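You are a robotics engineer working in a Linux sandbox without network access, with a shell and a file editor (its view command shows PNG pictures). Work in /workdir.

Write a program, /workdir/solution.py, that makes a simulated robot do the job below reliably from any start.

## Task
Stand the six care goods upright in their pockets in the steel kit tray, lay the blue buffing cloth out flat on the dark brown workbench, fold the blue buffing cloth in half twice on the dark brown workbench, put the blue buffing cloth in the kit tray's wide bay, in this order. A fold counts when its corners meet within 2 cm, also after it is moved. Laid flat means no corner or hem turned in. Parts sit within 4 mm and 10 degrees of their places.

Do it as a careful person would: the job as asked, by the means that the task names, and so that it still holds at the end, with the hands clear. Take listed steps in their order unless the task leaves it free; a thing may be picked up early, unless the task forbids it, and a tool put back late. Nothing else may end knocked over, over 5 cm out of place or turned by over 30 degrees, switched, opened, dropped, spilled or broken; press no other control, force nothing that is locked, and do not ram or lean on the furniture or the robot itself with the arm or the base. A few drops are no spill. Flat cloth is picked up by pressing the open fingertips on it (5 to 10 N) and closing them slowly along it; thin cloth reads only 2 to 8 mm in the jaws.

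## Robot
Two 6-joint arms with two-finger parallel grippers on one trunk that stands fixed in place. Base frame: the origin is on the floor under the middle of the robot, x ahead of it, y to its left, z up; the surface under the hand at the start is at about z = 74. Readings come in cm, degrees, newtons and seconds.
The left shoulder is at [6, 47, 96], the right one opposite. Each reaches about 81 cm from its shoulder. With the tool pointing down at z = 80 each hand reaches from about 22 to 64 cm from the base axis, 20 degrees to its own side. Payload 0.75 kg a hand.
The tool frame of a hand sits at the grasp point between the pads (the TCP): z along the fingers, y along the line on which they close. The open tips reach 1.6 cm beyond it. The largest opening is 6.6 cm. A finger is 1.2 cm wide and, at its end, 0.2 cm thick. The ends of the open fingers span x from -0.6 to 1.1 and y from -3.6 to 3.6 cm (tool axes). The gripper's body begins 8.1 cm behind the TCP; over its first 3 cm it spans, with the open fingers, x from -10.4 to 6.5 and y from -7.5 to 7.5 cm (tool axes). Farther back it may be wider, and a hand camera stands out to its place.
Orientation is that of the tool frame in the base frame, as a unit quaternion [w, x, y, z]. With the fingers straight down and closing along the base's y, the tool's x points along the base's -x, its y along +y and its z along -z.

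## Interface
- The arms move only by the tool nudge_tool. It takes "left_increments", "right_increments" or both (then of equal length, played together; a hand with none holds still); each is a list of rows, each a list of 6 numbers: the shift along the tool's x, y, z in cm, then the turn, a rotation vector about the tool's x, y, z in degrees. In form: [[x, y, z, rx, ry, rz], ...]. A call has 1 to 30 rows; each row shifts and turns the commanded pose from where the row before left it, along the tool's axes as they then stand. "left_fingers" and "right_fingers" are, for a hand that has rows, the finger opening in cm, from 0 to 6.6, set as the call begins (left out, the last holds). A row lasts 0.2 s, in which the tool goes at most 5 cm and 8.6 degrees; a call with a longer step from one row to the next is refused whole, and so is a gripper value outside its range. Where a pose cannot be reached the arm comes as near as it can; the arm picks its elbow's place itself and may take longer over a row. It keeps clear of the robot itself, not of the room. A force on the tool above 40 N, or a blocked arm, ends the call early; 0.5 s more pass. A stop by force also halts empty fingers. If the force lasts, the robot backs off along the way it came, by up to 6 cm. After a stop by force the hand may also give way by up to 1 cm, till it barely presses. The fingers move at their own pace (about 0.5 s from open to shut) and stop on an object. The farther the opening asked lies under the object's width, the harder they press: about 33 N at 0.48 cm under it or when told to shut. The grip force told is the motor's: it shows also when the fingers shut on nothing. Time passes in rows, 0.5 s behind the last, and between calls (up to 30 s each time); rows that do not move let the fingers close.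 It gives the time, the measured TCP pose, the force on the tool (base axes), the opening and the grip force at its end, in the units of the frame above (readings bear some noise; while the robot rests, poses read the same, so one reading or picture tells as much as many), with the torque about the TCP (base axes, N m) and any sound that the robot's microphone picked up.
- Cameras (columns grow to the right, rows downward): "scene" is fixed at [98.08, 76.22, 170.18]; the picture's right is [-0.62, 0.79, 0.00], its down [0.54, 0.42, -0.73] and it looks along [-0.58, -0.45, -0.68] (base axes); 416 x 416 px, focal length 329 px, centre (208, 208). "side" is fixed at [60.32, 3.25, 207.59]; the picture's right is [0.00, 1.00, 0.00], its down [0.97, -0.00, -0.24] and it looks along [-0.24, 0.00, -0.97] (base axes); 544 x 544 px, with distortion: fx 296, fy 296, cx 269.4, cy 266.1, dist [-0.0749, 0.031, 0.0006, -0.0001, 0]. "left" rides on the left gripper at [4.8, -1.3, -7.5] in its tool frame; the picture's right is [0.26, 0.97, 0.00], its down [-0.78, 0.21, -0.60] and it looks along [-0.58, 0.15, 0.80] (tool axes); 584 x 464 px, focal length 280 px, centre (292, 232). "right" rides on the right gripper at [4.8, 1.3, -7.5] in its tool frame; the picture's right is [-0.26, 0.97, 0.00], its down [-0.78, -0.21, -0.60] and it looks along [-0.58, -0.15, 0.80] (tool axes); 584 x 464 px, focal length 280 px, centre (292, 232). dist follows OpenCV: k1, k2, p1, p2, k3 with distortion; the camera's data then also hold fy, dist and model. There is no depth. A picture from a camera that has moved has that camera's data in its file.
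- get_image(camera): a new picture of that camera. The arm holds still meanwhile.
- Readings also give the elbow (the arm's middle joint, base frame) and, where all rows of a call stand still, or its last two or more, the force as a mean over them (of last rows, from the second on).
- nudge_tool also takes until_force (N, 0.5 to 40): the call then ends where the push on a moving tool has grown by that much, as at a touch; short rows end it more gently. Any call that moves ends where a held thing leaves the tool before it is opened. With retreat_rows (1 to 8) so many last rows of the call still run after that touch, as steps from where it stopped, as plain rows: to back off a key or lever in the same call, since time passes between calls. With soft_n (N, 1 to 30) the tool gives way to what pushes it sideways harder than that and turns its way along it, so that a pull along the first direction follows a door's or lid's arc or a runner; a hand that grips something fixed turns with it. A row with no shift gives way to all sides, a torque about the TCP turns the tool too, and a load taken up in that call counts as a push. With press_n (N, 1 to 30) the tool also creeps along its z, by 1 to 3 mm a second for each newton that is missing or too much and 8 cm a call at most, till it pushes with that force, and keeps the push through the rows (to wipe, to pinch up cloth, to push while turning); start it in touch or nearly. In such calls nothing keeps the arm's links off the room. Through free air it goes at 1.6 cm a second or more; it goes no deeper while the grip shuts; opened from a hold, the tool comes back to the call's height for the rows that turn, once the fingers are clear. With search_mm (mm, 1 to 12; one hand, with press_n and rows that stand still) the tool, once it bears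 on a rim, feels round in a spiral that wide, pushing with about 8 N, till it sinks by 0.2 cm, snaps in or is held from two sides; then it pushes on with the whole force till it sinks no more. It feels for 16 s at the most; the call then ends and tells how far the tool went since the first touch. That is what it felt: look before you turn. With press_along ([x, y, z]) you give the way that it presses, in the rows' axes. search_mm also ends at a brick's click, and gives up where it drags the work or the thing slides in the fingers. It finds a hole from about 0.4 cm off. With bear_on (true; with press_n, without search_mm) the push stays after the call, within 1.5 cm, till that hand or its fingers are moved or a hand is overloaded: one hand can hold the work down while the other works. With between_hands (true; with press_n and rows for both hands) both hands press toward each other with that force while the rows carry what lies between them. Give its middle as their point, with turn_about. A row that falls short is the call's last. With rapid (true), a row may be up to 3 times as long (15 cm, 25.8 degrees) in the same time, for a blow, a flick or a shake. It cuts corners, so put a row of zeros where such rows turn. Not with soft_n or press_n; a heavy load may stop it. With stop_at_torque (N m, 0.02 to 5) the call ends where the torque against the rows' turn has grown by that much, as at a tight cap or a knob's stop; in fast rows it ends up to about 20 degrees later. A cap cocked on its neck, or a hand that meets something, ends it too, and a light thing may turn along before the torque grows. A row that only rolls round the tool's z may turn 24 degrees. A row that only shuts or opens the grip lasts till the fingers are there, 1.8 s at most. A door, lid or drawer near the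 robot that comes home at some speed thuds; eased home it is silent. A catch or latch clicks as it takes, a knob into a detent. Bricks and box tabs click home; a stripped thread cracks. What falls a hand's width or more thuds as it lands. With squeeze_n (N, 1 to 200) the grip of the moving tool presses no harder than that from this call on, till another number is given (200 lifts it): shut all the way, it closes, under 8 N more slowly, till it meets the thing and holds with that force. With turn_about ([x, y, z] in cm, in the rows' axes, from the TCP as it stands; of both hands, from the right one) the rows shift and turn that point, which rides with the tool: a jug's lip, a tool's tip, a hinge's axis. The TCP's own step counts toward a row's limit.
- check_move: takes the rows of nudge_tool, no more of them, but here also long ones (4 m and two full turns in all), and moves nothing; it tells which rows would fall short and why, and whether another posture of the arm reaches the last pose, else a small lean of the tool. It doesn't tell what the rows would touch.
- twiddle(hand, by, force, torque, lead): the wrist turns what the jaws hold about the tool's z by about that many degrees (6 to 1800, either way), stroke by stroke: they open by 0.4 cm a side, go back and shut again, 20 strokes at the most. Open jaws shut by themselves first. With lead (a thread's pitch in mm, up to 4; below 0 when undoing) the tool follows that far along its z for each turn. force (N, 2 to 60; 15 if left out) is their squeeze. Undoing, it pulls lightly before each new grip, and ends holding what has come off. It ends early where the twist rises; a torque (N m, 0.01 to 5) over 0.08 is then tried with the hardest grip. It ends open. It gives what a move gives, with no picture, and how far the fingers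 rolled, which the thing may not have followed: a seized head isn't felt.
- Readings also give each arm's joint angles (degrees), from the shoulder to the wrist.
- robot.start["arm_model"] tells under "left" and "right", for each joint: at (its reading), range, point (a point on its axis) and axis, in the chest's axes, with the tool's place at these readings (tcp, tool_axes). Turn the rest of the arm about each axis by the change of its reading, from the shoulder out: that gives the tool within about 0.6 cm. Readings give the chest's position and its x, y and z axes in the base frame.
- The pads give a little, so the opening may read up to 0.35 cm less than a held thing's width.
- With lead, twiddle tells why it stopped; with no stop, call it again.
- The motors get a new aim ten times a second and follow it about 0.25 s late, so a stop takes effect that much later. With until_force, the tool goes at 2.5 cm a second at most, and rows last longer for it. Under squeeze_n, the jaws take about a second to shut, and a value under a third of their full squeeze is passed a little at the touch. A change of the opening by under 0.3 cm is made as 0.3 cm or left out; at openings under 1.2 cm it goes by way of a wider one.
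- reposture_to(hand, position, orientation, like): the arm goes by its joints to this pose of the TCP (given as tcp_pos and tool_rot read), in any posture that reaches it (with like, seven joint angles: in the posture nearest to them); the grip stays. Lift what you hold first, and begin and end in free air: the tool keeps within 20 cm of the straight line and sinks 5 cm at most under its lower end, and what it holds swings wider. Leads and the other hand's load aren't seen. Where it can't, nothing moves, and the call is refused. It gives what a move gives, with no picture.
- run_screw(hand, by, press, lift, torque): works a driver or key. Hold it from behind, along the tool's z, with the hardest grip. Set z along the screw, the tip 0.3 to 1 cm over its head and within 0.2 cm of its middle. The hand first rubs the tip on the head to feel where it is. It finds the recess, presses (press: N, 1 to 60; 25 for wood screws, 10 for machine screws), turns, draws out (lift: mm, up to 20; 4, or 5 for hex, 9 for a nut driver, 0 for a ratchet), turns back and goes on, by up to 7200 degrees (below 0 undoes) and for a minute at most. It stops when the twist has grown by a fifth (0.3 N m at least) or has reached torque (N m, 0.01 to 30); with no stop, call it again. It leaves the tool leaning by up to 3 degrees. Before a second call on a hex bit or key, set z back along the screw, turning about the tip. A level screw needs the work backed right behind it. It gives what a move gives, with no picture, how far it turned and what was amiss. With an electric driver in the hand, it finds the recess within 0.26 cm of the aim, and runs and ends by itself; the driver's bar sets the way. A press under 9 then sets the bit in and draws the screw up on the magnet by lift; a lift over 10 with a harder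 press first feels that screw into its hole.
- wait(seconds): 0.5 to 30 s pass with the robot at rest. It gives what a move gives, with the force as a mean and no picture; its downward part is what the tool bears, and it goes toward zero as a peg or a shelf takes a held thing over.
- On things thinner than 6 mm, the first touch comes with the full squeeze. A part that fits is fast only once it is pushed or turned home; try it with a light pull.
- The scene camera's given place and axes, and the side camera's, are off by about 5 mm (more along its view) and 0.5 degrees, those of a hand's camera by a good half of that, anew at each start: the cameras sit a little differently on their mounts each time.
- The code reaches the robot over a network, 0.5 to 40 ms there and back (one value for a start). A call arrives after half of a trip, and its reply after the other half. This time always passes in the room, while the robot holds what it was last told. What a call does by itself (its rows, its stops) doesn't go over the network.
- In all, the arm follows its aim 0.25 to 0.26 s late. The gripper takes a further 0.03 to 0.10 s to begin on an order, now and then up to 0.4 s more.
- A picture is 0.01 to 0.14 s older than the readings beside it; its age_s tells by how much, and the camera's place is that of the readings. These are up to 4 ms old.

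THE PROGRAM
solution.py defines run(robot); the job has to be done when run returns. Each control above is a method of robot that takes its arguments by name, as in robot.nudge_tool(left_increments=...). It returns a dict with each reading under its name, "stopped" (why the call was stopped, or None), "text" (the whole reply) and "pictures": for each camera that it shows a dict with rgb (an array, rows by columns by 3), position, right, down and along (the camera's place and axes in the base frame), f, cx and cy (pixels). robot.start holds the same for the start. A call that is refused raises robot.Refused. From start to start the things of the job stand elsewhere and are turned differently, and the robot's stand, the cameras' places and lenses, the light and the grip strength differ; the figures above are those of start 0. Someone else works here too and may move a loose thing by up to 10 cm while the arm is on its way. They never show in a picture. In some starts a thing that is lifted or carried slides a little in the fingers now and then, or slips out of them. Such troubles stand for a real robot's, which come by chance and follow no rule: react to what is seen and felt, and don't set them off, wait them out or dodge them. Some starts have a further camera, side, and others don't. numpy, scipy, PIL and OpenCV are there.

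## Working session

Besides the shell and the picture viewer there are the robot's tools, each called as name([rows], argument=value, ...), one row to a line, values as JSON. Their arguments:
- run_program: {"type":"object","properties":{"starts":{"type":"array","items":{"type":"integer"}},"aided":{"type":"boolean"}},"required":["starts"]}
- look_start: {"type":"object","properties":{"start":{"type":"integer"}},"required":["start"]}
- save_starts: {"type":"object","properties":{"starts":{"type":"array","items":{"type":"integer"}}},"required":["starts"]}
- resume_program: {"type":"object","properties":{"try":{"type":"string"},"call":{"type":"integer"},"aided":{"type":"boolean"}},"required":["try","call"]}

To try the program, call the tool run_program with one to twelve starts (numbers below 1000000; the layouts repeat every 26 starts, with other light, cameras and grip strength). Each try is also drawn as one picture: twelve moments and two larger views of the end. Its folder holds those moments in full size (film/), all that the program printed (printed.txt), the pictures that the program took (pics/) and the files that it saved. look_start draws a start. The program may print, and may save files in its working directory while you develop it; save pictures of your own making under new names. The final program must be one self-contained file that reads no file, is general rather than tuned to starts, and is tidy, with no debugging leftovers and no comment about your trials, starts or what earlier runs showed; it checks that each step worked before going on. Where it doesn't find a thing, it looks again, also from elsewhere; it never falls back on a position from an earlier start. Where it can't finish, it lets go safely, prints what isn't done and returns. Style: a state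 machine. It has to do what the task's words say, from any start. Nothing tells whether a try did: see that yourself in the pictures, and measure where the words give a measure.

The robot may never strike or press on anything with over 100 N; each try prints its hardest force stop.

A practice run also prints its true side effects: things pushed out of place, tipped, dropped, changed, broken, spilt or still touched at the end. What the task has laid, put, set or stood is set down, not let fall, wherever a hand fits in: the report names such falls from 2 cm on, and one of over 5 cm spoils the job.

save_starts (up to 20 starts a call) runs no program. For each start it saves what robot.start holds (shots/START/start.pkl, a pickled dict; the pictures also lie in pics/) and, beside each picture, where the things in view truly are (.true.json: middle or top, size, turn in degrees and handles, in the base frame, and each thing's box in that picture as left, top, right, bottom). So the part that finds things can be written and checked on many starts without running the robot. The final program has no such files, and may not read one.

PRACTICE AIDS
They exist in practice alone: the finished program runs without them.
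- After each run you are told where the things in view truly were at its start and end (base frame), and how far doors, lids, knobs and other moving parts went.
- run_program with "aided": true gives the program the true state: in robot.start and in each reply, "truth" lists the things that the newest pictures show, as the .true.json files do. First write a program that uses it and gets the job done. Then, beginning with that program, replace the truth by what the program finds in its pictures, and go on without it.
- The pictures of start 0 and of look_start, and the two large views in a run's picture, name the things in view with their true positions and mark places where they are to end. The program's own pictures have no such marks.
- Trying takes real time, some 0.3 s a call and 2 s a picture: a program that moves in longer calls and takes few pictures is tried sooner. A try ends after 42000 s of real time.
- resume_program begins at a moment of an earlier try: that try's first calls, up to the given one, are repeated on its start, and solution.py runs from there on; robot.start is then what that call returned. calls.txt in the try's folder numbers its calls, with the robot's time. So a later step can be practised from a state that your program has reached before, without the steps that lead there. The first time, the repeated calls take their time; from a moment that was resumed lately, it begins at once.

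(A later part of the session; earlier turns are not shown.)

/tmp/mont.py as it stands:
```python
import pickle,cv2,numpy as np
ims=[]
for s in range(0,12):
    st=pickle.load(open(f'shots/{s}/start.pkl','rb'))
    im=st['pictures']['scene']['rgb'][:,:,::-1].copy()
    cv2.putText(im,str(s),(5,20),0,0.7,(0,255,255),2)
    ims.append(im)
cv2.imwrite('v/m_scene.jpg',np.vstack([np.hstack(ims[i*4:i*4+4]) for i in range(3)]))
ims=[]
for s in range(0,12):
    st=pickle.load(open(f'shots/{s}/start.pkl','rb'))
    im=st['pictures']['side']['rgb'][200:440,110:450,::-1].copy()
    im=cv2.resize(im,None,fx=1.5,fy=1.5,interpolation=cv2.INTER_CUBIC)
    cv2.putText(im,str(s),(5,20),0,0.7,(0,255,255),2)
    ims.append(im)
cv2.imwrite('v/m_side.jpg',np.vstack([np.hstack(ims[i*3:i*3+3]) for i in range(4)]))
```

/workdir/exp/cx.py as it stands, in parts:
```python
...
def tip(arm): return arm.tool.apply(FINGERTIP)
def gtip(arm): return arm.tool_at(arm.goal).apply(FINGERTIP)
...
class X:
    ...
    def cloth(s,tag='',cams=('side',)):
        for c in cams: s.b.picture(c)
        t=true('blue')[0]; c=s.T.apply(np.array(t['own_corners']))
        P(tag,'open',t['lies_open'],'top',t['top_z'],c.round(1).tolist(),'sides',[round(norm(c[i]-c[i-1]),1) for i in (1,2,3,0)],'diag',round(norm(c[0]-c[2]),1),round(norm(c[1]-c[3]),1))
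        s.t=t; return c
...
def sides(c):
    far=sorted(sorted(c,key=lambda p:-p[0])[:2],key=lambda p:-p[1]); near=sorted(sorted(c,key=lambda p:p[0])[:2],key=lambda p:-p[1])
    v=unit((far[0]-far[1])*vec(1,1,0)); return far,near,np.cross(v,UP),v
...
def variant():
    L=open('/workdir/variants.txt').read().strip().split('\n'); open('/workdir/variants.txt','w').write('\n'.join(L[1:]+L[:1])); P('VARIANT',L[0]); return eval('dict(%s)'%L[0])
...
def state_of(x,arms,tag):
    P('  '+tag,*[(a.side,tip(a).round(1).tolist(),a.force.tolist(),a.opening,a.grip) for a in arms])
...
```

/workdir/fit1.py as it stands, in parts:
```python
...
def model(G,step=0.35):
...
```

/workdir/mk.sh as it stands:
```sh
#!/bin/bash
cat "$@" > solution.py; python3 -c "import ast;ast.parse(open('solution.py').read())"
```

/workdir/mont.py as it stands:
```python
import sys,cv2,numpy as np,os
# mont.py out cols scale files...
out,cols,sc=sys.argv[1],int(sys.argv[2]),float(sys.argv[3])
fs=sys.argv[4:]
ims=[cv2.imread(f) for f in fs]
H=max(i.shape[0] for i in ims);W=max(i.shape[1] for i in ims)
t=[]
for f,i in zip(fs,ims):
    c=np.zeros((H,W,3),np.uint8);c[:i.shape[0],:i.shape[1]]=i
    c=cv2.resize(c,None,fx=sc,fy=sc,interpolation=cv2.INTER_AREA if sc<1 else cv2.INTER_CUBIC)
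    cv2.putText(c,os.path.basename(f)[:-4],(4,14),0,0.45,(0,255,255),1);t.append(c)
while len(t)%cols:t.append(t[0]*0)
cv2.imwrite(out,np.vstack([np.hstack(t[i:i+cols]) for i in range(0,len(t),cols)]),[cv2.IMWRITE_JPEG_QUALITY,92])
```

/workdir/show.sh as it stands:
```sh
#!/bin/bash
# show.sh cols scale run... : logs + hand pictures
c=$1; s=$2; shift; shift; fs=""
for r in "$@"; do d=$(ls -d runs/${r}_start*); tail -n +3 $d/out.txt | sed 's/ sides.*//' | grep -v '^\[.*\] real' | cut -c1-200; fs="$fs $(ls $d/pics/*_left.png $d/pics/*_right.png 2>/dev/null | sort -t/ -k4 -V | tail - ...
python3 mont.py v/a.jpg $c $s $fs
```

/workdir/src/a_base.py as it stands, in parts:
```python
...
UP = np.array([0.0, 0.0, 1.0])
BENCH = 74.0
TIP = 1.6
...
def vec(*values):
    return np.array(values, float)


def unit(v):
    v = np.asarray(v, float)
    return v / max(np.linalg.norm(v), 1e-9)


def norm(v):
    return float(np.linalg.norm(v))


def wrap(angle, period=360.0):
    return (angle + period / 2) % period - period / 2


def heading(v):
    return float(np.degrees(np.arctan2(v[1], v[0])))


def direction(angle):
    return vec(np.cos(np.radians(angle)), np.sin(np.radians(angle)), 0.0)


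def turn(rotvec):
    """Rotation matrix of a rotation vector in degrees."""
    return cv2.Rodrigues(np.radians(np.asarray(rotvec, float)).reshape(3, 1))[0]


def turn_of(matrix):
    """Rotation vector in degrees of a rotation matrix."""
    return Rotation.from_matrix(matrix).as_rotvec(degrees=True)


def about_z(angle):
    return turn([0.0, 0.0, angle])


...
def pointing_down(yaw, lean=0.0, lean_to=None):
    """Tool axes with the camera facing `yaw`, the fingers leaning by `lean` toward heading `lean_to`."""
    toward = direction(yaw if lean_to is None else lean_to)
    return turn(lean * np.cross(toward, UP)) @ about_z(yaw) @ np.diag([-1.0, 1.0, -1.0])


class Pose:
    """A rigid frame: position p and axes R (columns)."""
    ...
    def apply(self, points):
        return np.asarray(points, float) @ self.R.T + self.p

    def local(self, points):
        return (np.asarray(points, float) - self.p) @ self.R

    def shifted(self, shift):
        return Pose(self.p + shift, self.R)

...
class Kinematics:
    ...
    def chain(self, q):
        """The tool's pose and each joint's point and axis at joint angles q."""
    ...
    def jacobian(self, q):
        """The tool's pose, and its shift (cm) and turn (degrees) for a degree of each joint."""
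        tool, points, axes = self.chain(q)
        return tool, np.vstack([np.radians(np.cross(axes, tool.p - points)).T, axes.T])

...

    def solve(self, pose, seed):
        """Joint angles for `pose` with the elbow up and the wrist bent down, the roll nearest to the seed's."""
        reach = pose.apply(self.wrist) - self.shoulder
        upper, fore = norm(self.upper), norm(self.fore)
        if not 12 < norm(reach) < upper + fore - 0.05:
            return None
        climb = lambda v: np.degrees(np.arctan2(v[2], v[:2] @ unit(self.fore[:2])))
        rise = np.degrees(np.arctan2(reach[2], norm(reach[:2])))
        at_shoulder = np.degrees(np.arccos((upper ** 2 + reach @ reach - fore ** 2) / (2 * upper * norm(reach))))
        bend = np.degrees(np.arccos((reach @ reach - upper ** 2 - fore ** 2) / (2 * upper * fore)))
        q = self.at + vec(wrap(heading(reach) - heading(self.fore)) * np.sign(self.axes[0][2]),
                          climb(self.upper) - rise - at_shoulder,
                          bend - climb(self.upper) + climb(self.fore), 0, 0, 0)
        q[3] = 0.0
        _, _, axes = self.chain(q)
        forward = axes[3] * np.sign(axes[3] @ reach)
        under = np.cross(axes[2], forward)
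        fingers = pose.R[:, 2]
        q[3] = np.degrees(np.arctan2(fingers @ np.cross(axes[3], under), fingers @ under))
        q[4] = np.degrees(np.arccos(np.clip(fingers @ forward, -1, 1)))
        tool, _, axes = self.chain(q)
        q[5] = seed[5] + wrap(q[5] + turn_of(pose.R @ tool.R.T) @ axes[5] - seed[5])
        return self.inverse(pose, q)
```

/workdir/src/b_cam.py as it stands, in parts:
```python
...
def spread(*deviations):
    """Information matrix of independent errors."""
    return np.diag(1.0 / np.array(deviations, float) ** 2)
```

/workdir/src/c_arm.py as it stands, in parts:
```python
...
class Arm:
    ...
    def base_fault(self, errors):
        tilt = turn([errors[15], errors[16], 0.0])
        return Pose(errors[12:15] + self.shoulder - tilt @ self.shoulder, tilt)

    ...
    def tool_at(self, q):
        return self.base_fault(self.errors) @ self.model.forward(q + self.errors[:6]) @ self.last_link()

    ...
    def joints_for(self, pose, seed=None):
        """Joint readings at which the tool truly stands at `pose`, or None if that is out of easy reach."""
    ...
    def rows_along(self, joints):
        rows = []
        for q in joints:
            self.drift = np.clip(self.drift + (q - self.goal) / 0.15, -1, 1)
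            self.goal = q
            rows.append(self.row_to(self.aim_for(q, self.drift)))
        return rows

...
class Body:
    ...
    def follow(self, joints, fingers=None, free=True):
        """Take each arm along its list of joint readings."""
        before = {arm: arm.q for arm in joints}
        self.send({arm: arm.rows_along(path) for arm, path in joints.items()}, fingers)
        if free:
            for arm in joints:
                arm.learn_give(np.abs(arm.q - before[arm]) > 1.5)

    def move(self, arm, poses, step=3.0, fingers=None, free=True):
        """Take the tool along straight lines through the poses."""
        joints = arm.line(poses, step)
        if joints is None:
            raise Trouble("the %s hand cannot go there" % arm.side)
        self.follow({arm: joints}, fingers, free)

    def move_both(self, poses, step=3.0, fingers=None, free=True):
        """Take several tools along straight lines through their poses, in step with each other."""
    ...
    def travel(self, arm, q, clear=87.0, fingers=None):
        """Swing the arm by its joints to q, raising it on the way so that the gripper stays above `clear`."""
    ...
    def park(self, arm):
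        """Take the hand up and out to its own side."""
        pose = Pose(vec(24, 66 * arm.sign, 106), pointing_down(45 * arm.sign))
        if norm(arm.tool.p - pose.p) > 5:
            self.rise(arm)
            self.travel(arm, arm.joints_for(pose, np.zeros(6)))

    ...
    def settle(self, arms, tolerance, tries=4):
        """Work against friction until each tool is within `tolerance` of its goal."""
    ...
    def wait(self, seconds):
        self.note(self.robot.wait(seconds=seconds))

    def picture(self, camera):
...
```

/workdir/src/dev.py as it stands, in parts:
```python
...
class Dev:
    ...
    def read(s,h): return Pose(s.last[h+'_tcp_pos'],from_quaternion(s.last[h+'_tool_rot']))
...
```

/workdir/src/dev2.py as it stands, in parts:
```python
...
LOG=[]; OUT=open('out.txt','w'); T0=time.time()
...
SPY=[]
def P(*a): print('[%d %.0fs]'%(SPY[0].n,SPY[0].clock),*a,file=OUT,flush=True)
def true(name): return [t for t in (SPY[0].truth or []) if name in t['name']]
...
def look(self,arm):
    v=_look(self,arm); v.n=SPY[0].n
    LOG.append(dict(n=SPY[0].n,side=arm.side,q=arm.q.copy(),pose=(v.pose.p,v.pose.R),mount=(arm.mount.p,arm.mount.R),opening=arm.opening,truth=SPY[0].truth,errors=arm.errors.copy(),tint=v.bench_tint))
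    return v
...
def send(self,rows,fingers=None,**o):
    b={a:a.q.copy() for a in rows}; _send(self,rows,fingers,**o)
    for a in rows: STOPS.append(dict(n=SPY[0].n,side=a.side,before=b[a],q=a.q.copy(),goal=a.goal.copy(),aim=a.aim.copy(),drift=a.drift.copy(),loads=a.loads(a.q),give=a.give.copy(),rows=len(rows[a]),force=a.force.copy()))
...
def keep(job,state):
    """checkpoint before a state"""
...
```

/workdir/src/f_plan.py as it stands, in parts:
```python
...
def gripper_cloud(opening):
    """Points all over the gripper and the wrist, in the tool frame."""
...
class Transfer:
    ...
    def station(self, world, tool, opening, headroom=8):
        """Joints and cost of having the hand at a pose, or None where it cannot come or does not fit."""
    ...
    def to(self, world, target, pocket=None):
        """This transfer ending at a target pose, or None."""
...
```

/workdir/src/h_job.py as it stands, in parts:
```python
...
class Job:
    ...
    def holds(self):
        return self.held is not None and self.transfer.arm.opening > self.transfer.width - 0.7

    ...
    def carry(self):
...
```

```bash
cd /workdir && python3 - <<'EOF'
s=open('src/a_base.py').read()
old=s[s.index("    def solve(self, pose, seed):"):s.index("        q[3] = 0.0\n")]
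new='''    def posture(self, wrists):
        """The first three joints' angles, with the elbow up, for places of the wrist."""
        reach = wrists - self.shoulder
        upper, fore, length = norm(self.upper), norm(self.fore), np.linalg.norm(reach, axis=-1)
        climb = lambda v: np.degrees(np.arctan2(v[2], v[:2] @ unit(self.fore[:2])))
        angle = lambda cosine: np.degrees(np.arccos(np.clip(cosine, -1, 1)))
        swing = wrap(np.degrees(np.arctan2(reach[..., 1], reach[..., 0])) - heading(self.fore))
        rise = 90 - angle(reach[..., 2] / length)
        at_shoulder = angle((upper ** 2 + length ** 2 - fore ** 2) / (2 * upper * length))
        bend = angle((length ** 2 - upper ** 2 - fore ** 2) / (2 * upper * fore))
        return self.at[:3] + np.stack([swing * np.sign(self.axes[0][2]), climb(self.upper) - rise - at_shoulder,
                                       bend - climb(self.upper) + climb(self.fore)], -1)

    def solve(self, pose, seed):
        """Joint angles for `pose` with the elbow up and the wrist bent down, the roll nearest to the seed's."""
        reach = pose.apply(self.wrist) - self.shoulder
        if not 12 < norm(reach) < norm(self.upper) + norm(self.fore) - 0.05:
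            return None
        q = np.append(self.posture(pose.apply(self.wrist)), self.at[3:])
'''
s=s.replace(old,new)
open('src/a_base.py','w').write(s)
EOF
cat > src/g_hold.py <<'EOF'


# ---------------------------------------------------------------- holding and laying the cloth

FINGERTIP = vec(0.35, 0, TIP)
JOINT_SOFTNESS = vec(0.16, 0.16, 0.19, 0.5, 0.5, 0.5)
LEANS = np.arange(0.0, 72.0)


def flat(point):
    return vec(point[0], point[1], 0.0)


def on_bench(point):
    return vec(point[0], point[1], BENCH)


def tips_at(point, R):
    return Pose(point - R @ FINGERTIP, R)


def lean_needed(arm, point, R, axis, reach):
    """The least turn of the tool about `axis` through its tips that brings the wrist within `reach`, or None."""
    back = R @ (arm.model.wrist - FINGERTIP)
    along, angles = axis * (axis @ back), np.radians(LEANS)[:, None]
    wrists = point + along + (back - along) * np.cos(angles) + np.cross(axis, back) * np.sin(angles)
    wrists = arm.base_fault(arm.errors).local(wrists)
    bent = arm.model.posture(wrists)[:, 1] - arm.errors[1] < arm.model.limits[1, 1] - 2.5
    easy = bent & (np.linalg.norm(wrists - arm.shoulder, axis=1) < reach)
    return LEANS[easy.argmax()] if easy.any() else None


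def reaching(arm, point, R):
    """The tool with its tips at the point and axes R, leaning away from its shoulder as far as it has to."""
    axis = np.cross(unit(flat(point - arm.shoulder)), UP)
    lean = lean_needed(arm, point, R, axis, 57.0)
    return tips_at(point, turn((LEANS[-1] if lean is None else lean) * axis) @ R)


@functools.lru_cache(maxsize=None)
def gripper_tree():
    return spatial.cKDTree(gripper_cloud(4.0))


def arms_apart(first, second):
    """The gap between two arms, each given with its joint angles."""
    limbs, tools = [], []
    for arm, q in (first, second):
        tool, points, _ = arm.model.chain(q + arm.errors[:6])
        tools.append(arm.tool_at(q))
        limbs.append(np.linspace(tool.apply(arm.model.wrist), points[2], 7))
    hands = gripper_tree().query(tools[0].local(tools[1].apply(gripper_cloud(4.0))))[0].min()
    forearms = [gripper_tree().query(tool.local(limb))[0].min() - 5.5 for tool, limb in zip(tools, limbs[::-1])]
    return min(hands, *forearms, spatial.distance.cdist(*limbs).min() - 11)


class Hold:
    """How one hand takes the cloth at a point on the bench.

    The fingers close along `outward`. Of their opening, the share `plough` starts on that side of the point.
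    With a `roll` the outer finger stands lower, so that it can push a hem in from the bare bench."""

    def __init__(self, arm, point, outward, opening, plough, roll, facing, tilt=0.0):
        self.arm, self.point, self.outward = arm, np.array(point, float), outward
        self.opening, self.plough = opening, plough
        self.upright = turn(roll * np.cross(UP, outward)) @ pointing_down(heading(outward) + facing)
        ahead = direction(heading(outward) + facing)
        axis = np.cross(ahead * np.sign(ahead @ (point - arm.shoulder)), UP)
        self.lean = lean_needed(arm, self.point + plough * opening * outward / 2, self.upright, axis, 58.5)
        self.joints = None
        if self.lean is not None:
            self.lean = max(self.lean, tilt)
            self.R = turn(self.lean * axis) @ self.upright
            self.joints = arm.joints_for(self.tool(opening), np.zeros(6))
        if self.joints is not None and arm.joints_for(self.tool(0).shifted(3 * UP), self.joints) is None:
            self.joints = None

    def tool(self, opening):
        """The tool's pose with the outer fingertip on the bench, at some stage of closing."""
        outer = vec(0, np.sign(self.R[:, 1] @ self.outward) * opening / 2, 0)
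        edge = vec(0.5 * np.sign(-self.R[2, 0]) * min(1.0, abs(self.R[2, 0]) / 0.15), 0, 0)
        tool = Pose(self.point + self.plough * opening * self.outward - self.R @ (FINGERTIP + outer + edge), self.R)
        return tool.shifted(0.2 * UP)

    def pressing(self, opening, force):
        """Joints at which the fingertips bear straight down with `force`."""
        q = self.arm.joints_for(self.tool(opening), self.joints)
        q = self.joints if q is None else q
        return q - 0.46 * force * JOINT_SOFTNESS * self.arm.model.jacobian(q)[1][2]


class Carry:
    """Ways of one or two hands that carry the cloth together, told by their middle, their turn and their spread."""

    def __init__(self, holds):
        self.holds = holds
        self.middle = np.mean([hold.point for hold in holds], axis=0)
        self.span = norm(holds[0].point - holds[-1].point)

    def poses(self, middle, angle, span):
        R = about_z(angle)
        return [reaching(hold.arm, middle + R @ unit(hold.point - self.middle) * span / 2, R @ hold.upright) for hold in self.holds]

    def paths(self, stations, step=4.0):
        """For each arm, the poses through stations (x, y, z, turn, span)."""
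        fine = [stations[0]]
        for a, b in zip(stations, stations[1:]):
            count = int(max(norm(b[:3] - a[:3]), abs(b[3] - a[3]) / 3, abs(b[4] - a[4]) / 2) / step) + 1
            fine += list(np.linspace(a, b, count + 1)[1:])
        stages = [self.poses(station[:3], *station[3:]) for station in fine]
        return {hold.arm: [stage[i] for stage in stages] for i, hold in enumerate(self.holds)}
EOF
cat > exp/c7.py <<'EOF'
BASE='/workdir/runs/014_start1/ck_277.pkl'; CALL=317
def best_hold(arm,point,outward,opening,plough,roll,facing=(90,-90),tilt=0):
    hs=[Hold(arm,on_bench(point),outward,opening,plough,roll,f,tilt) for f in facing]
    return [h for h in hs if h.joints is not None and abs(h.joints[5])<165]
def choose(a,b=None):
    if b is None: return [min(a,key=lambda h:h.lean+abs(h.joints[5])/10)]
    opts=[(min(arms_apart((h.arm,h.joints),(g.arm,g.joints)),5)*-8+h.lean+g.lean+(abs(h.joints[5])+abs(g.joints[5]))/10,h,g) for h in a for g in b]
    _,h,g=min(opts,key=lambda o:o[0]); P('  holds',*[(k.arm.side,k.point.round(1).tolist(),k.lean,k.joints.round().tolist()) for k in (h,g)],'apart %.1f'%arms_apart((h.arm,h.joints),(g.arm,g.joints)))
    return [h,g]
def take(x,holds,F=8,shut=1.0):
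    b=x.b
    for h in holds:
        a=h.arm; b.rise(a,80); back=unit(flat(a.shoulder-h.point))
        b.travel(a,a.joints_for(h.tool(h.opening).shifted(8*UP+8*back),h.joints),79,h.opening)
    b.move_both({h.arm:[h.tool(h.opening).shifted(4*UP),h.tool(h.opening).shifted(1.2*UP)] for h in holds},2.5); b.settle([h.arm for h in holds],0.25)
    b.follow({h.arm:list(np.linspace(h.arm.goal,h.pressing(h.opening,F),5)[1:]) for h in holds},free=False)
    P('  pressed',*[(h.arm.side,(h.arm.tool.p-h.tool(h.opening).p).round(1).tolist(),h.arm.force.tolist()) for h in holds])
    o=holds[0].opening; steps=[t for t in o-shut*np.arange(1,6) if t>1.2]+[0.0]; before=o
    for t in steps:
        b.follow({h.arm:[h.pressing(s,F) for s in np.linspace(before,t,2 if t else 3)[1:]] for h in holds},t,free=False); before=t
    state_of(x,[h.arm for h in holds],'shut')
    b.move_both({h.arm:[h.tool(0).shifted(3*UP)] for h in holds},1.0,fingers=0.0,free=False); state_of(x,[h.arm for h in holds],'lifted')
def go(x,carry,stations,step=2.5):
    x.b.move_both(carry.paths([vec(*s) for s in stations]),step,free=False)
    P('  at',*[(a.side,tip(a).round(1).tolist(),(tip(a)-gtip(a)).round(1).tolist(),a.opening,a.grip) for a in [h.arm for h in carry.holds]])
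def fold(x,holds,h,ang,end,run,pull=0.0,low=1.3,o=3.0,look=True,tag='',F=8,floor=BENCH,out=1.0):
    b=x.b; take(x,holds,F); C=Carry(holds); m=C.middle; s=C.span; start=vec(*end)-run
    go(x,C,[(*m[:2],BENCH+7,0,s+pull),(*m[:2],BENCH+h,0,s+pull),(*start,floor+h,ang,s+pull)]); b.wait(1.0); x.cloth('hang',('side','scene'))
    go(x,C,[(*start,floor+h,ang,s+pull),(*end,floor+low,ang,s)],2.0); x.cloth('down')
    if look:
        for g in holds: b.look(g.arm)
    b.send({g.arm:[[0.0]*6] for g in holds},o); x.cloth('open')
    Z=about_z(ang); away=lambda g:Z@unit(g.point-m)*out
    b.move_both({g.arm:[g.arm.tool_at(g.arm.goal).shifted(3*UP+away(g)),g.arm.tool_at(g.arm.goal).shifted(12*UP+3*away(g)+3*unit(flat(g.arm.shoulder-g.point)))] for g in holds},1.5,free=False)
    c=x.cloth('folded'); D=[norm(c[i]-c[j]) for i in range(4) for j in range(i)]; P('RESULT',tag,np.sort(D).round(1))
    if look:
        for g in holds: b.look(g.arm)
    return c
def two_layer(x,c):
    pairs=((0,1),(2,3)) if norm(c[0]-c[1])<norm(c[0]-c[3]) else ((0,3),(1,2))
    A,B=[(c[i]+c[j])/2 for i,j in pairs]; v=unit(flat(B-A)); u=np.cross(v,UP); m=x.T.apply(x.t['centre'])
    u*=np.sign((A-m)@u); return (A+B)/2,u
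def experiment(job):
    x=X(job); L,R=x.L,x.R; b=x.b; k=variant(); d=vec(0,0.3,0)
    for a in (L,R): b.rise(a,82); b.park(a)
    b.send({a:[[0.0]*6] for a in (L,R)},4.0,squeeze_n=200)
    if k.get('first',1):
        c=x.cloth('flat'); far,near,u,v=sides(c); F,N=(far[0]+far[1])/2+d,(near[0]+near[1])/2+d; phi=k.get('phi',-30)
        if k.get('edge1'): H=choose(best_hold(L,N+3*u,-u,4,1,8),best_hold(R,F-3*u,u,4,1,8))
        else: H=choose(best_hold(L,N+2*u,v,4,0.5,0),best_hold(R,F-2*u,v,4,0.5,0))
        fold(x,H,21,phi-heading(u),k.get('end',(38,-17)),25*direction(phi-90)[:2],0.6,o=4.0,tag='one'); keep(job,'half')
    W=19.35
    c=x.cloth('half'); E,u=two_layer(x,c); E=E+d; v=np.cross(UP,u)
    di=k.get('di',3); sp=best_hold(R,E-(W-2.5)*u,-u,di+1,1,k.get('roll',12)) if k.get('edge2') else best_hold(R,E-(W-1.8)*u,v,4,0.5,0,tilt=20)
    H=choose(best_hold(L,E+(0.3-di)*u,u,di+1,1,k.get('roll',12)),sp)
    fold(x,H,17,90-heading(u),(33,-4),vec(-21,0),k.get('pull',0.3),tag='two'); keep(job,'quarter')
EOF
./mk.sh src/[a-h]_*.py src/dev2.py exp/cx.py exp/c7.py
cat > variants.txt <<'EOF'
edge1=0,edge2=0
edge1=1,edge2=1
EOF
```

```text
(no output)
```

resume_program(try="018_start1", call=317, aided=true)

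```text
start 1: the program ran to its end; ended at 502 s after 56 calls; force stops 0; side effects: none; picture: runs/035_start1/film.png
truly, at the start (base frame, cm): steel kit tray middle [37.1, 32.0, 75.4], turned -91.0 degrees; polish bottle middle [59.5, 35.2, 78.4], turned -171.0 degrees; wax jar middle [62.9, 8.6, 76.0], turned -174.0 degrees; buffing bar middle [72.6, 32.4, 77.1], turned -46.0 degrees; buffing bar middle [60.2, 19.6, 77.1], turned 83.0 degrees; scouring block middle [75.7, 38.5, 76.3], turned 22.0 degrees; hand brush middle [60.2, 27.6, 76.5], turned -128.0 degrees; blue buffing cloth middle [47.2, -7.3, 76.7], its own corners [[48.4, -13.6, 74.2], [57.3, -13.3, 74.1], [50.3, -12.5, 79.3], [38.9, 1.7, 74.1]], 17% lying open; dark brown workbench top [60.0, -30.5, 74.0], turned -90.0 degrees; kit tray's wide bay top [37.0, 28.5, 74.4], turned -91.0 degrees
truly, at the end (base frame, cm): steel kit tray middle [37.2, 31.9, 75.4], turned -92.0 degrees; polish bottle middle [28.0, 41.8, 78.8], turned -169.0 degrees; wax jar middle [33.4, 41.6, 76.4], turned -125.0 degrees; buffing bar middle [38.8, 43.3, 77.5], turned -92.0 degrees; buffing bar middle [38.7, 39.5, 77.5], turned 89.0 degrees; scouring block middle [42.9, 41.4, 76.7], turned 88.0 degrees; hand brush middle [47.3, 41.2, 76.9], turned -92.0 degrees; blue buffing cloth middle [42.8, -8.1, 74.8], its own corners [[52.9, -16.2, 75.2], [41.7, -13.1, 74.1], [45.7, 5.7, 74.5], [47.7, 5.4, 74.1]], 35% lying open; dark brown workbench top [60.0, -30.5, 74.0], turned -90.0 degrees; kit tray's wide bay top [37.1, 28.4, 74.4], turned -92.0 degrees
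```

resume_program(try="018_start1", call=317, aided=true)

```text
start 1: the program ran to its end; ended at 431 s after 9 calls; force stops 0; side effects: none; picture: runs/036_start1/film.png
truly, at the start (base frame, cm): steel kit tray middle [37.1, 32.0, 75.4], turned -91.0 degrees; polish bottle middle [59.5, 35.2, 78.4], turned -171.0 degrees; wax jar middle [62.9, 8.6, 76.0], turned -174.0 degrees; buffing bar middle [72.6, 32.4, 77.1], turned -46.0 degrees; buffing bar middle [60.2, 19.6, 77.1], turned 83.0 degrees; scouring block middle [75.7, 38.5, 76.3], turned 22.0 degrees; hand brush middle [60.2, 27.6, 76.5], turned -128.0 degrees; blue buffing cloth middle [47.2, -7.3, 76.7], its own corners [[48.4, -13.6, 74.2], [57.3, -13.3, 74.1], [50.3, -12.5, 79.3], [38.9, 1.7, 74.1]], 17% lying open; dark brown workbench top [60.0, -30.5, 74.0], turned -90.0 degrees; kit tray's wide bay top [37.0, 28.5, 74.4], turned -91.0 degrees
truly, at the end (base frame, cm): steel kit tray middle [37.2, 31.9, 75.4], turned -92.0 degrees; polish bottle middle [28.0, 41.8, 78.8], turned -169.0 degrees; wax jar middle [33.4, 41.6, 76.4], turned -125.0 degrees; buffing bar middle [38.8, 43.3, 77.5], turned -92.0 degrees; buffing bar middle [38.7, 39.5, 77.5], turned 89.0 degrees; scouring block middle [42.9, 41.4, 76.7], turned 88.0 degrees; hand brush middle [47.3, 41.2, 76.9], turned -92.0 degrees; blue buffing cloth middle [41.9, -3.6, 74.1], its own corners [[57.4, -22.3, 74.1], [28.2, -24.2, 74.1], [26.1, 14.5, 74.1], [54.7, 16.8, 74.1]], 98% lying open; dark brown workbench top [60.0, -30.5, 74.0], turned -90.0 degrees; kit tray's wide bay top [37.1, 28.4, 74.4], turned -92.0 degrees
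EXC
```

```bash
cd /workdir && ./show.sh 8 0.35 035 036 | head -70
```

```text
[320 418s] VARIANT edge1=0,edge2=0
[326 431s] flat open 0.98 top 75.0 [[57.0, -22.6, 74.1], [27.8, -24.5, 74.1], [25.7, 14.2, 74.1], [54.3, 16.5, 74.1]]
[326 431s]   holds ('left', [28.8, -4.7, 74.0], np.float64(0.0), [67.0, 58.0, 54.0, -2.0, 67.0, -111.0]) ('right', [53.7, -2.9, 74.0], np.float64(36.0), [52.0, 65.0, 49.0, -41.0, 48.0, 68.0]) apart -1
[331 447s]   pressed ('left', [-0.3, 0.2, -0.0], [-1.3, 3.8, 6.3]) ('right', [0.1, 0.1, 0.1], [-2.8, -2.1, 7.6])
[334 456s]   shut ('left', [28.6, -4.6, 74.2], [0.1, -0.3, 7.6], 0.24, 32.9) ('right', [54.4, -2.7, 74.6], [-1.4, -0.1, 6.5], 0.2, 32.9)
[335 458s]   lifted ('left', [28.8, -4.7, 77.2], [1.5, -2.4, -1.8], 0.24, 32.2) ('right', [54.0, -3.1, 76.7], [1.5, 2.6, -2.1], 0.2, 32.8)
[336 462s]   at ('left', [39.5, 11.2, 94.8], [0.1, 0.2, -0.2], 0.24, 33.3) ('right', [61.5, -1.5, 95.2], [-0.1, 0.2, 0.2], 0.2, 32.9)
[339 464s] hang open 0.09 top 95.8 [[63.6, 0.0, 76.7], [38.1, 12.7, 76.5], [37.9, 13.5, 79.1], [63.1, -0.1, 77.6]]
[340 468s]   at ('left', [27.1, -10.7, 75.5], [-0.0, 0.1, 0.2], 0.24, 32.9) ('right', [48.9, -23.2, 75.2], [0.1, 0.0, -0.1], 0.2, 32.5)
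[341 468s] down open 0.46 top 76.8 [[59.6, -10.1, 74.2], [34.1, 5.3, 74.7], [32.9, 4.0, 74.5], [58.8, -9.5, 74.3]]
[345 469s] open open 0.49 top 76.2 [[59.6, -9.8, 74.3], [34.1, 5.3, 74.8], [32.9, 4.0, 74.6], [58.8, -9.2, 74.3]]
[347 472s] folded open 0.5 top 75.5 [[59.6, -9.8, 74.3], [34.1, 5.3, 74.8], [32.9, 4.0, 74.6], [58.8, -9.1, 74.3]]
[347 472s] RESULT one [ 1.1  1.8 28.6 29.  29.6 30.1]
[350 472s] half open 0.5 top 75.5 [[59.6, -9.8, 74.3], [34.1, 5.3, 74.8], [32.9, 4.0, 74.6], [58.8, -9.1, 74.3]]
[350 472s]   holds ('left', [45.1, -4.4, 74.0], np.float64(12.0), [48.0, 66.0, 39.0, 7.0, 60.0, 14.0]) ('right', [37.9, -17.5, 74.0], 20, [41.0, 31.0, 112.0, 16.0, 21.0, -39.0]) apart 4.3
[355 485s]   pressed ('left', [-0.2, 0.2, -0.2], [-1.2, 2.5, 10.0]) ('right', [0.0, -0.0, -0.0], [-0.8, -2.2, 8.9])
[358 488s]   shut ('left', [46.1, -3.2, 74.7], [2.9, -4.8, 3.8], 0.21, 33.0) ('right', [38.2, -17.0, 74.4], [0.8, -0.7, 8.5], 0.24, 6.1)
[359 490s]   lifted ('left', [45.6, -4.7, 77.4], [-2.9, 4.8, 0.0], 0.17, 32.7) ('right', [38.1, -17.0, 77.3], [-0.6, 0.1, -1.7], 0.22, 5.2)
[360 494s]   at ('left', [54.2, 3.7, 90.9], [0.2, 0.2, -0.1], 0.15, 32.9) ('right', [53.9, -11.7, 90.9], [-0.1, -0.1, -0.1], 0.22, 5.6)
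[363 495s] hang open 0.18 top 92.0 [[52.8, -16.6, 74.4], [43.0, -13.8, 74.6], [52.2, 3.9, 76.7], [57.0, 5.7, 80.7]]
[364 499s]   at ('left', [34.0, 4.2, 75.2], [1.0, 0.8, -0.1], 0.17, 32.8) ('right', [34.0, -12.3, 75.2], [1.0, -0.9, -0.1], 0.22, 5.2)
[365 499s] down open 0.34 top 77.8 [[52.4, -16.5, 75.3], [41.4, -13.4, 74.1], [45.4, 5.3, 74.5], [47.3, 5.0, 74.2]]
[369 500s] open open 0.34 top 77.7 [[52.5, -16.5, 75.2], [41.3, -13.4, 74.1], [45.3, 5.4, 74.5], [47.3, 5.1, 74.1]]
[371 502s] folded open 0.35 top 77.7 [[52.5, -16.5, 75.2], [41.3, -13.4, 74.1], [45.3, 5.4, 74.5], [47.3, 5.1, 74.1]]
[371 502s] RESULT two [ 2.1 11.7 19.2 19.4 22.2 23.1]
[320 418s] VARIANT edge1=1,edge2=1
[326 431s] flat open 0.98 top 75.0 [[57.0, -22.6, 74.1], [27.8, -24.5, 74.1], [25.7, 14.2, 74.1], [54.3, 16.5, 74.1]]
[326 431s] Traceback (most recent call last):
  File "solution.py", line 2143, in run
    try: main(robot)
         ~~~~^^^^^^^
  File "solution.py", line 2253, in main
    job,state=revive(); experiment(job)
                        ~~~~~~~~~~^^^^^
  File "solution.py", line 2374, in experiment
    if k.get('edge1'): H=choose(best_hold(L,N+3*u,-u,4,1,8),best_hold(R,F-3*u,u,4,1,8))
                         ~~~~~~^^^^^^^^^^^^^^^^^^^^^^^^^^^^^^^^^^^^^^^^^^^^^^^^^^^^^^^^
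  File "solution.py", line 2333, in choose
    _,h,g=min(opts,key=lambda o:o[0]); P('  holds',*[(k.arm.side,k.point.round(1).tolist(),k.lean,k.joints.round().tolist()) for k in (h,g)],'apart %.1f'%arms_apart((h.arm,h.joints),(g.arm,g.joints)))
          ~~~^^^^^^^^^^^^^^^^^^^^^^^^
ValueError: min() iterable argument is empty
```

```bash
cd /workdir && ./show.sh 4 0.6 035 >/dev/null
```

```text
(no output)
```

View /workdir/v/a.jpg

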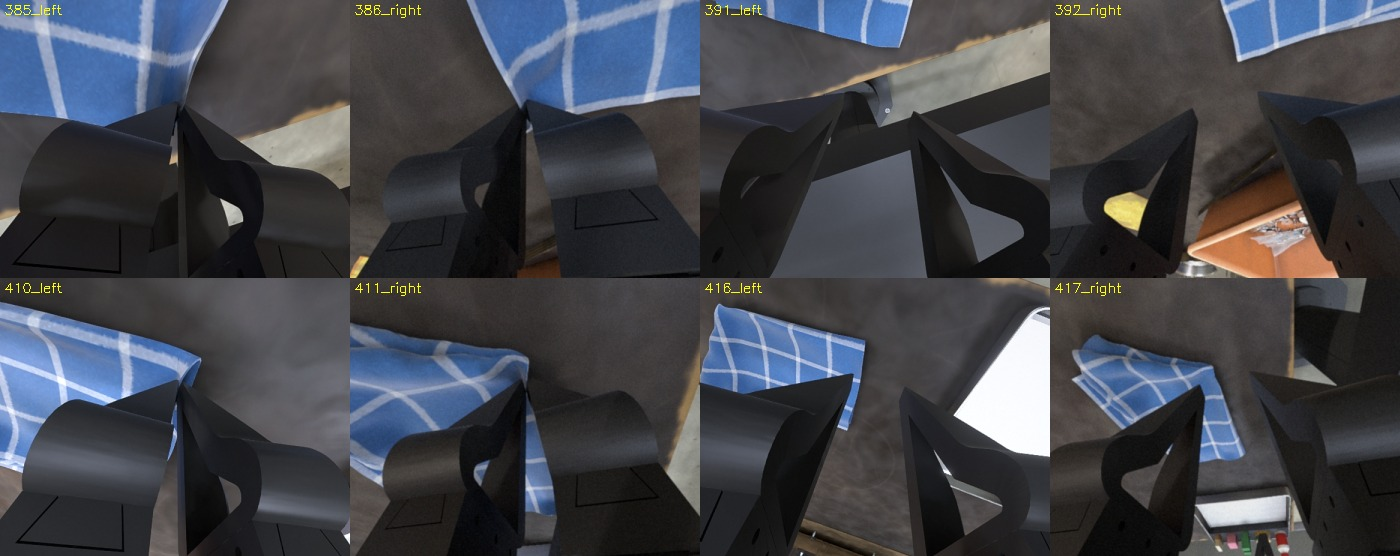

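```bash
cd /workdir && python3 - <<'EOF'
s=open('src/g_hold.py').read()
s=s.replace('''    def pressing(self, opening, force):
        """Joints at which the fingertips bear straight down with `force`."""
        q = self.arm.joints_for(self.tool(opening), self.joints)
        q = self.joints if q is None else q
        return q - 0.46 * force * JOINT_SOFTNESS * self.arm.model.jacobian(q)[1][2]
''','''    def pressing(self, opening, force, drag=0.0):
        """Joints at which the fingertips bear down with `force`, and inward with the share `drag` of it."""
        q = self.arm.joints_for(self.tool(opening), self.joints)
        q = self.joints if q is None else q
        return q - 0.46 * force * JOINT_SOFTNESS * ((UP + drag * self.outward) @ self.arm.model.jacobian(q)[1][:3])
''')
open('src/g_hold.py','w').write(s)
s=open('exp/c7.py').read()
s=s.replace("def take(x,holds,F=8,shut=1.0):","def take(x,holds,F=8,shut=1.0,ff=0.0,quiet=False):")
s=s.replace("h.pressing(s,F) for s in","h.pressing(s,F,ff*(h.plough>0.7)) for s in")
s=s.replace("        a=h.arm; b.rise(a,80); back","        a=h.arm\n        if norm(a.tool.p-h.point)<12 and norm(turn_of(a.tool.R@h.R.T))<40: continue\n        b.rise(a,80); back")
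s=s.replace("for h in holds},2.5); b.settle","for h in holds},2.5,fingers=holds[0].opening); b.settle")
s=s.replace("    P('  pressed',","    if not quiet: P('  pressed',")
s=s.replace("    state_of(x,[h.arm for h in holds],'shut')\n","    x.lag=[(round((h.arm.tool.p-h.tool(0).p)@h.outward,1),round((h.arm.tool.p-h.tool(0).p)[2],1),h.arm.opening) for h in holds]\n    if not quiet: P('  shut',x.lag)\n")
s=s.replace("free=False); state_of(x,[h.arm for h in holds],'lifted')","free=False)\n    if not quiet: state_of(x,[h.arm for h in holds],'lifted')")
open('exp/c7.py','w').write(s)
EOF
cat > exp/c8.py <<'EOF'
np.set_printoptions(legacy='1.25')
def experiment(job):
    x=X(job); L,R=x.L,x.R; b=x.b; d=vec(0,0.3,0); b.park(R)
    for i,(do,di,F,roll,ff) in enumerate(variant()['t']):
        b.picture('side'); x.t=true('blue')[0]; c=x.T.apply(np.array(x.t['own_corners'])); E,u=two_layer(x,c); v=np.cross(UP,u); E=E+d+v*(1.3*(i%3-1))
        out=((c[0]+c[1]-c[2]-c[3])/2)@u; E=E+abs(out)/2*u
        h=choose(best_hold(L,E-di*u,u,do+di,1,roll))[0]
        try:
            take(x,[h],F,1.2,ff,True)
            b.move(L,[h.tool(0).shifted(6*UP-1*u)],1.5,free=False)
        except Slip: P('slip')
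        w=b.look(L); LOG[-1]['edge']=(E,u); P('TRIAL',do,di,F,roll,ff,'lean',h.lean,'bottom out %.1f'%out,x.lag,L.opening,L.grip)
        b.move(L,[h.tool(0).shifted(1.2*UP+(di-1.5)*u)],1.5,free=False); b.send({L:[[0.0]*6]},3.0); b.move(L,[h.tool(0).shifted(6*UP+(di+1)*u)],2.5,free=False)
EOF
./mk.sh src/[a-h]_*.py src/dev2.py exp/cx.py exp/c7.py exp/c8.py
cat > variants.txt <<'EOF'
t=[(1.8,3.7,6,15,.6),(1.8,3.7,6,25,.6),(1.8,3.7,6,40,.6),(1.8,2.7,6,15,.6),(1.8,2.7,6,25,.6),(1.8,2.7,6,40,.6),(1.8,3.7,4,15,.6),(1.8,3.7,4,25,.6),(1.8,3.7,9,10,.6),(1.8,4.5,6,20,.6),(1.8,3.7,6,15,.6),(1.8,3.7,6,25,.6)]
EOF
ls runs/035_start1/*.pkl
```

```text
runs/035_start1/ck_349.pkl
runs/035_start1/ck_373.pkl
runs/035_start1/log.pkl
```

resume_program(try="035_start1", call=349, aided=true)

```text
start 1: the program ran to its end; ended at 647 s after 170 calls; force stops 0; side effects: none; picture: runs/037_start1/film.png
truly, at the start (base frame, cm): steel kit tray middle [37.1, 32.0, 75.4], turned -91.0 degrees; polish bottle middle [59.5, 35.2, 78.4], turned -171.0 degrees; wax jar middle [62.9, 8.6, 76.0], turned -174.0 degrees; buffing bar middle [72.6, 32.4, 77.1], turned -46.0 degrees; buffing bar middle [60.2, 19.6, 77.1], turned 83.0 degrees; scouring block middle [75.7, 38.5, 76.3], turned 22.0 degrees; hand brush middle [60.2, 27.6, 76.5], turned -128.0 degrees; blue buffing cloth middle [47.2, -7.3, 76.7], its own corners [[48.4, -13.6, 74.2], [57.3, -13.3, 74.1], [50.3, -12.5, 79.3], [38.9, 1.7, 74.1]], 17% lying open; dark brown workbench top [60.0, -30.5, 74.0], turned -90.0 degrees; kit tray's wide bay top [37.0, 28.5, 74.4], turned -91.0 degrees
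truly, at the end (base frame, cm): steel kit tray middle [37.2, 31.9, 75.4], turned -92.0 degrees; polish bottle middle [28.0, 41.8, 78.8], turned -169.0 degrees; wax jar middle [33.4, 41.6, 76.4], turned -125.0 degrees; buffing bar middle [38.8, 43.3, 77.5], turned -92.0 degrees; buffing bar middle [38.7, 39.5, 77.5], turned 89.0 degrees; scouring block middle [42.9, 41.4, 76.7], turned 88.0 degrees; hand brush middle [47.3, 41.2, 76.9], turned -92.0 degrees; blue buffing cloth middle [45.0, -7.5, 74.3], its own corners [[61.4, -7.0, 74.5], [37.3, 8.1, 74.7], [39.5, 7.7, 74.5], [59.3, -5.8, 74.3]], 49% lying open; dark brown workbench top [60.0, -30.5, 74.0], turned -90.0 degrees; kit tray's wide bay top [37.1, 28.4, 74.4], turned -92.0 degrees; sleeve nut middle [88.9, 2.6, 82.7], turned -90.0 degrees; sleeve nut middle [89.0, 2.6, 93.5], turned -90.0 degrees; washer middle [89.9, 2.6, 93.0], turned -90.0 degrees; sleeve nut middle [72.8, -32.5, 76.3], turned 36.0 degrees; sleeve nut middle [74.6, -31.7, 76.4], turned -83.0 degrees; washer middle [70.8, -34.7, 76.0], turned -90.0 degrees
```

```bash
cd /workdir && head -1 runs/037_start1/out.txt; ./show.sh 4 0.6 037 | head -30
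```

```text
[349 472s] REVIVED /workdir/runs/035_start1/ck_349.pkl 0.14 half
[351 476s] VARIANT t=[(1.8,3.7,6,15,.6),(1.8,3.7,6,25,.6),(1.8,3.7,6,40,.6),(1.8,2.7,6,15,.6),(1.8,2.7,6,25,.6),(1.8,2.7,6,40,.6),(1.8,3.7,4,15,.6),(1.8,3.7,4,25,.6),(1.8,3.7,9,10,.6),(1.8,4.5,6,20,.6
[362 492s] TRIAL 1.8 3.7 6 15 0.6 lean 15.0 bottom out 0.7 [(2.0, 0.7, 0.2)] 0.2 8.3
[377 506s] TRIAL 1.8 3.7 6 25 0.6 lean 8.0 bottom out 0.5 [(2.8, 0.4, 0.2)] 0.18 32.8
[392 520s] TRIAL 1.8 3.7 6 40 0.6 lean 2.0 bottom out 0.2 [(3.4, 0.9, 0.17)] 0.17 33.4
[405 533s] TRIAL 1.8 2.7 6 15 0.6 lean 12.0 bottom out 0.1 [(1.5, 0.4, 0.18)] 0.18 33.0
[419 547s] TRIAL 1.8 2.7 6 25 0.6 lean 7.0 bottom out 0.2 [(0.1, 0.6, 0.18)] 0.17 32.6
[431 559s] TRIAL 1.8 2.7 6 40 0.6 lean 4.0 bottom out 0.1 [(0.2, 0.6, 0.18)] 0.18 32.3
[445 574s] TRIAL 1.8 3.7 4 15 0.6 lean 13.0 bottom out 0.1 [(2.4, 0.3, 0.2)] 0.2 7.2
[458 587s] TRIAL 1.8 3.7 4 25 0.6 lean 10.0 bottom out -0.1 [(3.0, 0.4, 0.2)] 0.2 33.2
[471 600s] TRIAL 1.8 3.7 9 10 0.6 lean 9.0 bottom out -0.3 [(1.6, 0.5, 0.41)] 0.29 7.2
[486 616s] TRIAL 1.8 4.5 6 20 0.6 lean 14.0 bottom out -0.1 [(3.1, 0.2, 0.15)] 0.15 32.9
[501 630s] TRIAL 1.8 3.7 6 15 0.6 lean 11.0 bottom out -0.3 [(0.3, 0.1, 0.27)] 0.27 9.1
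[516 644s] TRIAL 1.8 3.7 6 25 0.6 lean 7.0 bottom out -0.3 [(0.3, 0.7, 0.22)] 0.22 32.6
```

View /workdir/v/a.jpg

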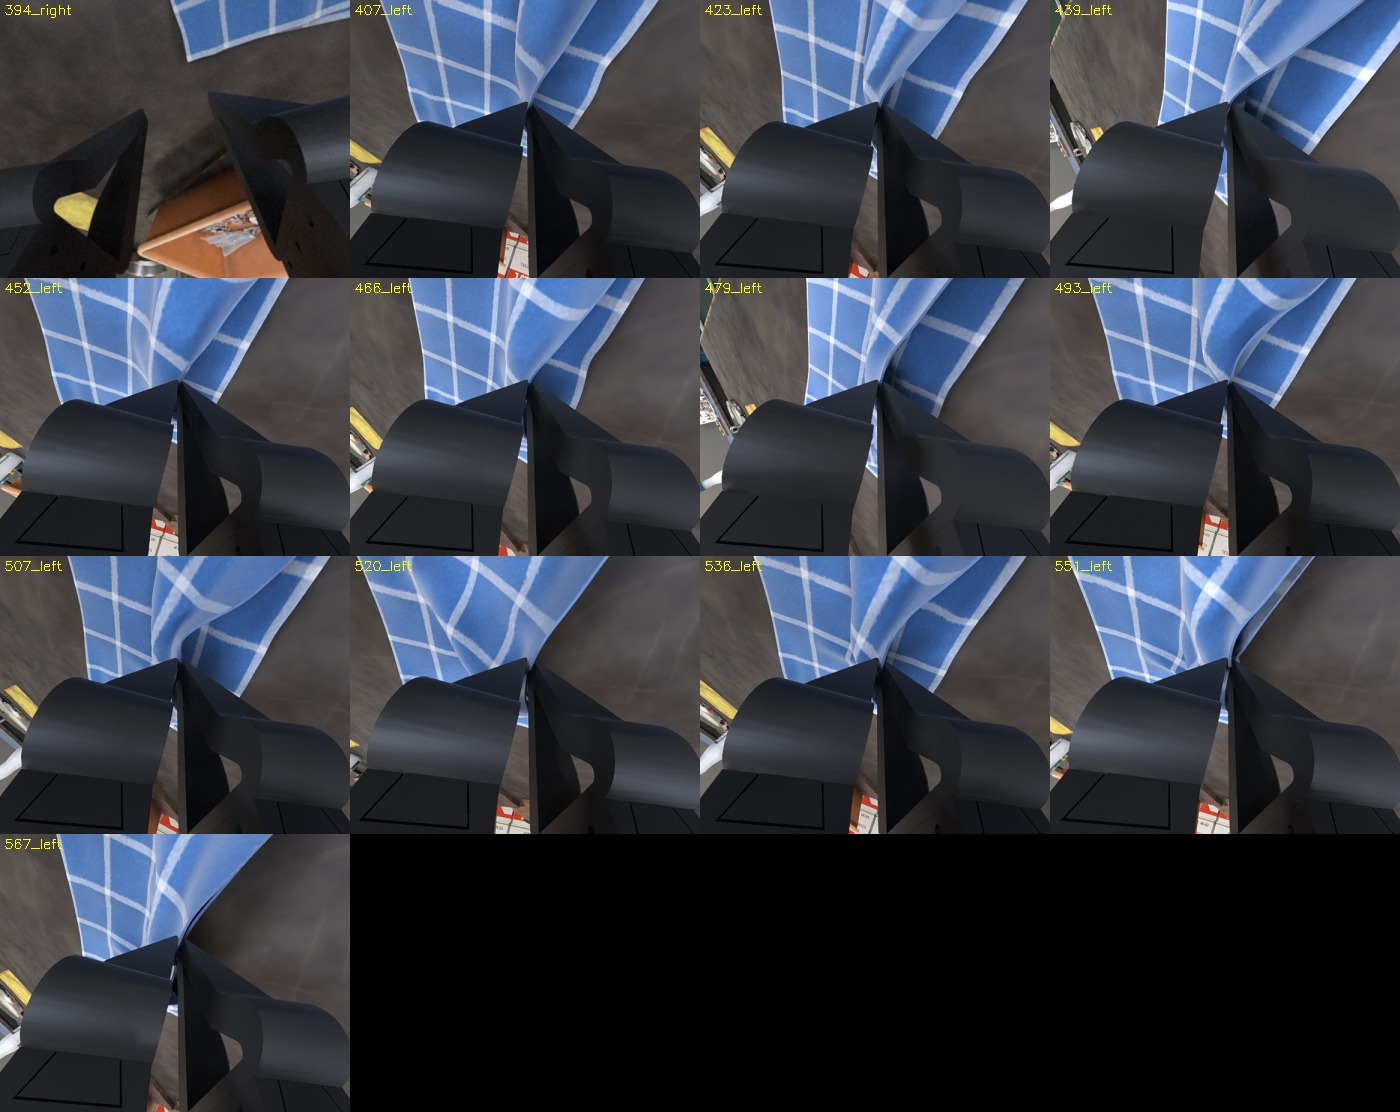

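```bash
cd /workdir
cat > exp/c8.py <<'EOF'
np.set_printoptions(legacy='1.25')
def plough(x,arm,E,u,do=1.2,depth=2.2,o=3.5,F=7,roll=7,speed=0.3,look=False,slow=7,ff=0.8):
    b=x.b
    h=choose(best_hold(arm,E+(do-o)*u,u,o,1,roll))[0]
    if norm(arm.tool.p-h.point)>12: b.travel(arm,arm.joints_for(h.tool(o).shifted(8*UP+8*unit(flat(arm.shoulder-h.point))),h.joints),79,o)
    b.move(arm,[h.tool(o).shifted(3*UP),h.tool(o).shifted(1.0*UP)],2.5,fingers=o); b.settle([arm],0.25)
    b.follow({arm:list(np.linspace(arm.goal,h.pressing(o,F),5)[1:])},free=False)
    if look: b.look(arm)
    p0=h.point.copy(); start=h.tool(o).p; gone=lambda:(start-arm.tool.p)@u; cmd=0; log=[]
    for k in range(4):
        lack=do+depth-gone()
        if lack<0.4: break
        path=[]
        for c in np.linspace(cmd,cmd+lack,int(lack/speed)+2)[1:]: h.point=p0-c*u; path.append(h.pressing(o,F,ff))
        cmd+=lack; b.follow({arm:path},free=False); log.append((round(gone(),1),round((arm.tool.p-start)[2],2),round(arm.force[2])))
    if look: b.look(arm)
    at=gone(); path=[]
    for s in np.linspace(0,1,9)[1:]: h.point=p0-cmd*u+o*u*(1-KEEP_OUTER); path.append(h.pressing(o*(1-s),F,ff*(1-s)) if KEEP_OUTER else None)
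    h.plough=1-SHARE; h.point=p0-cmd*u+SHARE*o*u
    path=[h.pressing(o*(1-s),F,ff*(1-s*SHARE)) for s in np.linspace(0,1,9)[1:]]
    t0=SPY[0].clock; b.send({arm:arm.rows_along(path)},0.0,squeeze_n=slow); log.append(('shut',round(SPY[0].clock-t0,1),round(gone()-o/2-do,1),arm.opening,arm.grip))
    if look: b.look(arm)
    b.send({arm:[[0.0]*6]},0.0,squeeze_n=200); log.append((arm.opening,arm.grip))
    h.point=on_bench(arm.tool.apply(FINGERTIP)); return h,log
KEEP_OUTER=1; SHARE=0.5
def experiment(job):
    global SHARE
    x=X(job); L,R=x.L,x.R; b=x.b; d=vec(0,0.3,0); b.park(R)
    for i,k in enumerate(variant()['t']):
        b.picture('side'); x.t=true('blue')[0]; c=x.T.apply(np.array(x.t['own_corners'])); E,u=two_layer(x,c); v=np.cross(UP,u); E=E+d+v*(1.3*(i%3-1))
        out=((c[0]+c[1]-c[2]-c[3])/2)@u; E=on_bench(E+abs(out)/2*u); SHARE=k.pop('share',0.5)
        try:
            h,log=plough(x,L,E,u,**k)
            b.move(L,[h.tool(0).shifted(6*UP-1*u)],1.5,free=False)
        except Slip: P('slip')
        w=b.look(L); LOG[-1]['edge']=(E,u); P('TRIAL',k,SHARE,'lean',h.lean,'out %.1f'%out,log,L.opening,L.grip)
        back=(E-h.point)@u
        b.move(L,[h.tool(0).shifted(1.2*UP+(back-1.5)*u)],1.5,free=False); b.send({L:[[0.0]*6]},3.0); b.move(L,[h.tool(0).shifted(6*UP+(back+1)*u)],2.5,free=False)
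EOF
./mk.sh src/[a-h]_*.py src/dev2.py exp/cx.py exp/c7.py exp/c8.py
cat > variants.txt <<'EOF'
t=[dict(look=1),dict(look=1,roll=12,F=5),dict(roll=3),dict(roll=7,depth=1.2),dict(roll=12,depth=1.2,o=4.5),dict(roll=20,F=4),dict(roll=7,F=4),dict(roll=7,F=10)]
EOF
```

```text
(no output)
```

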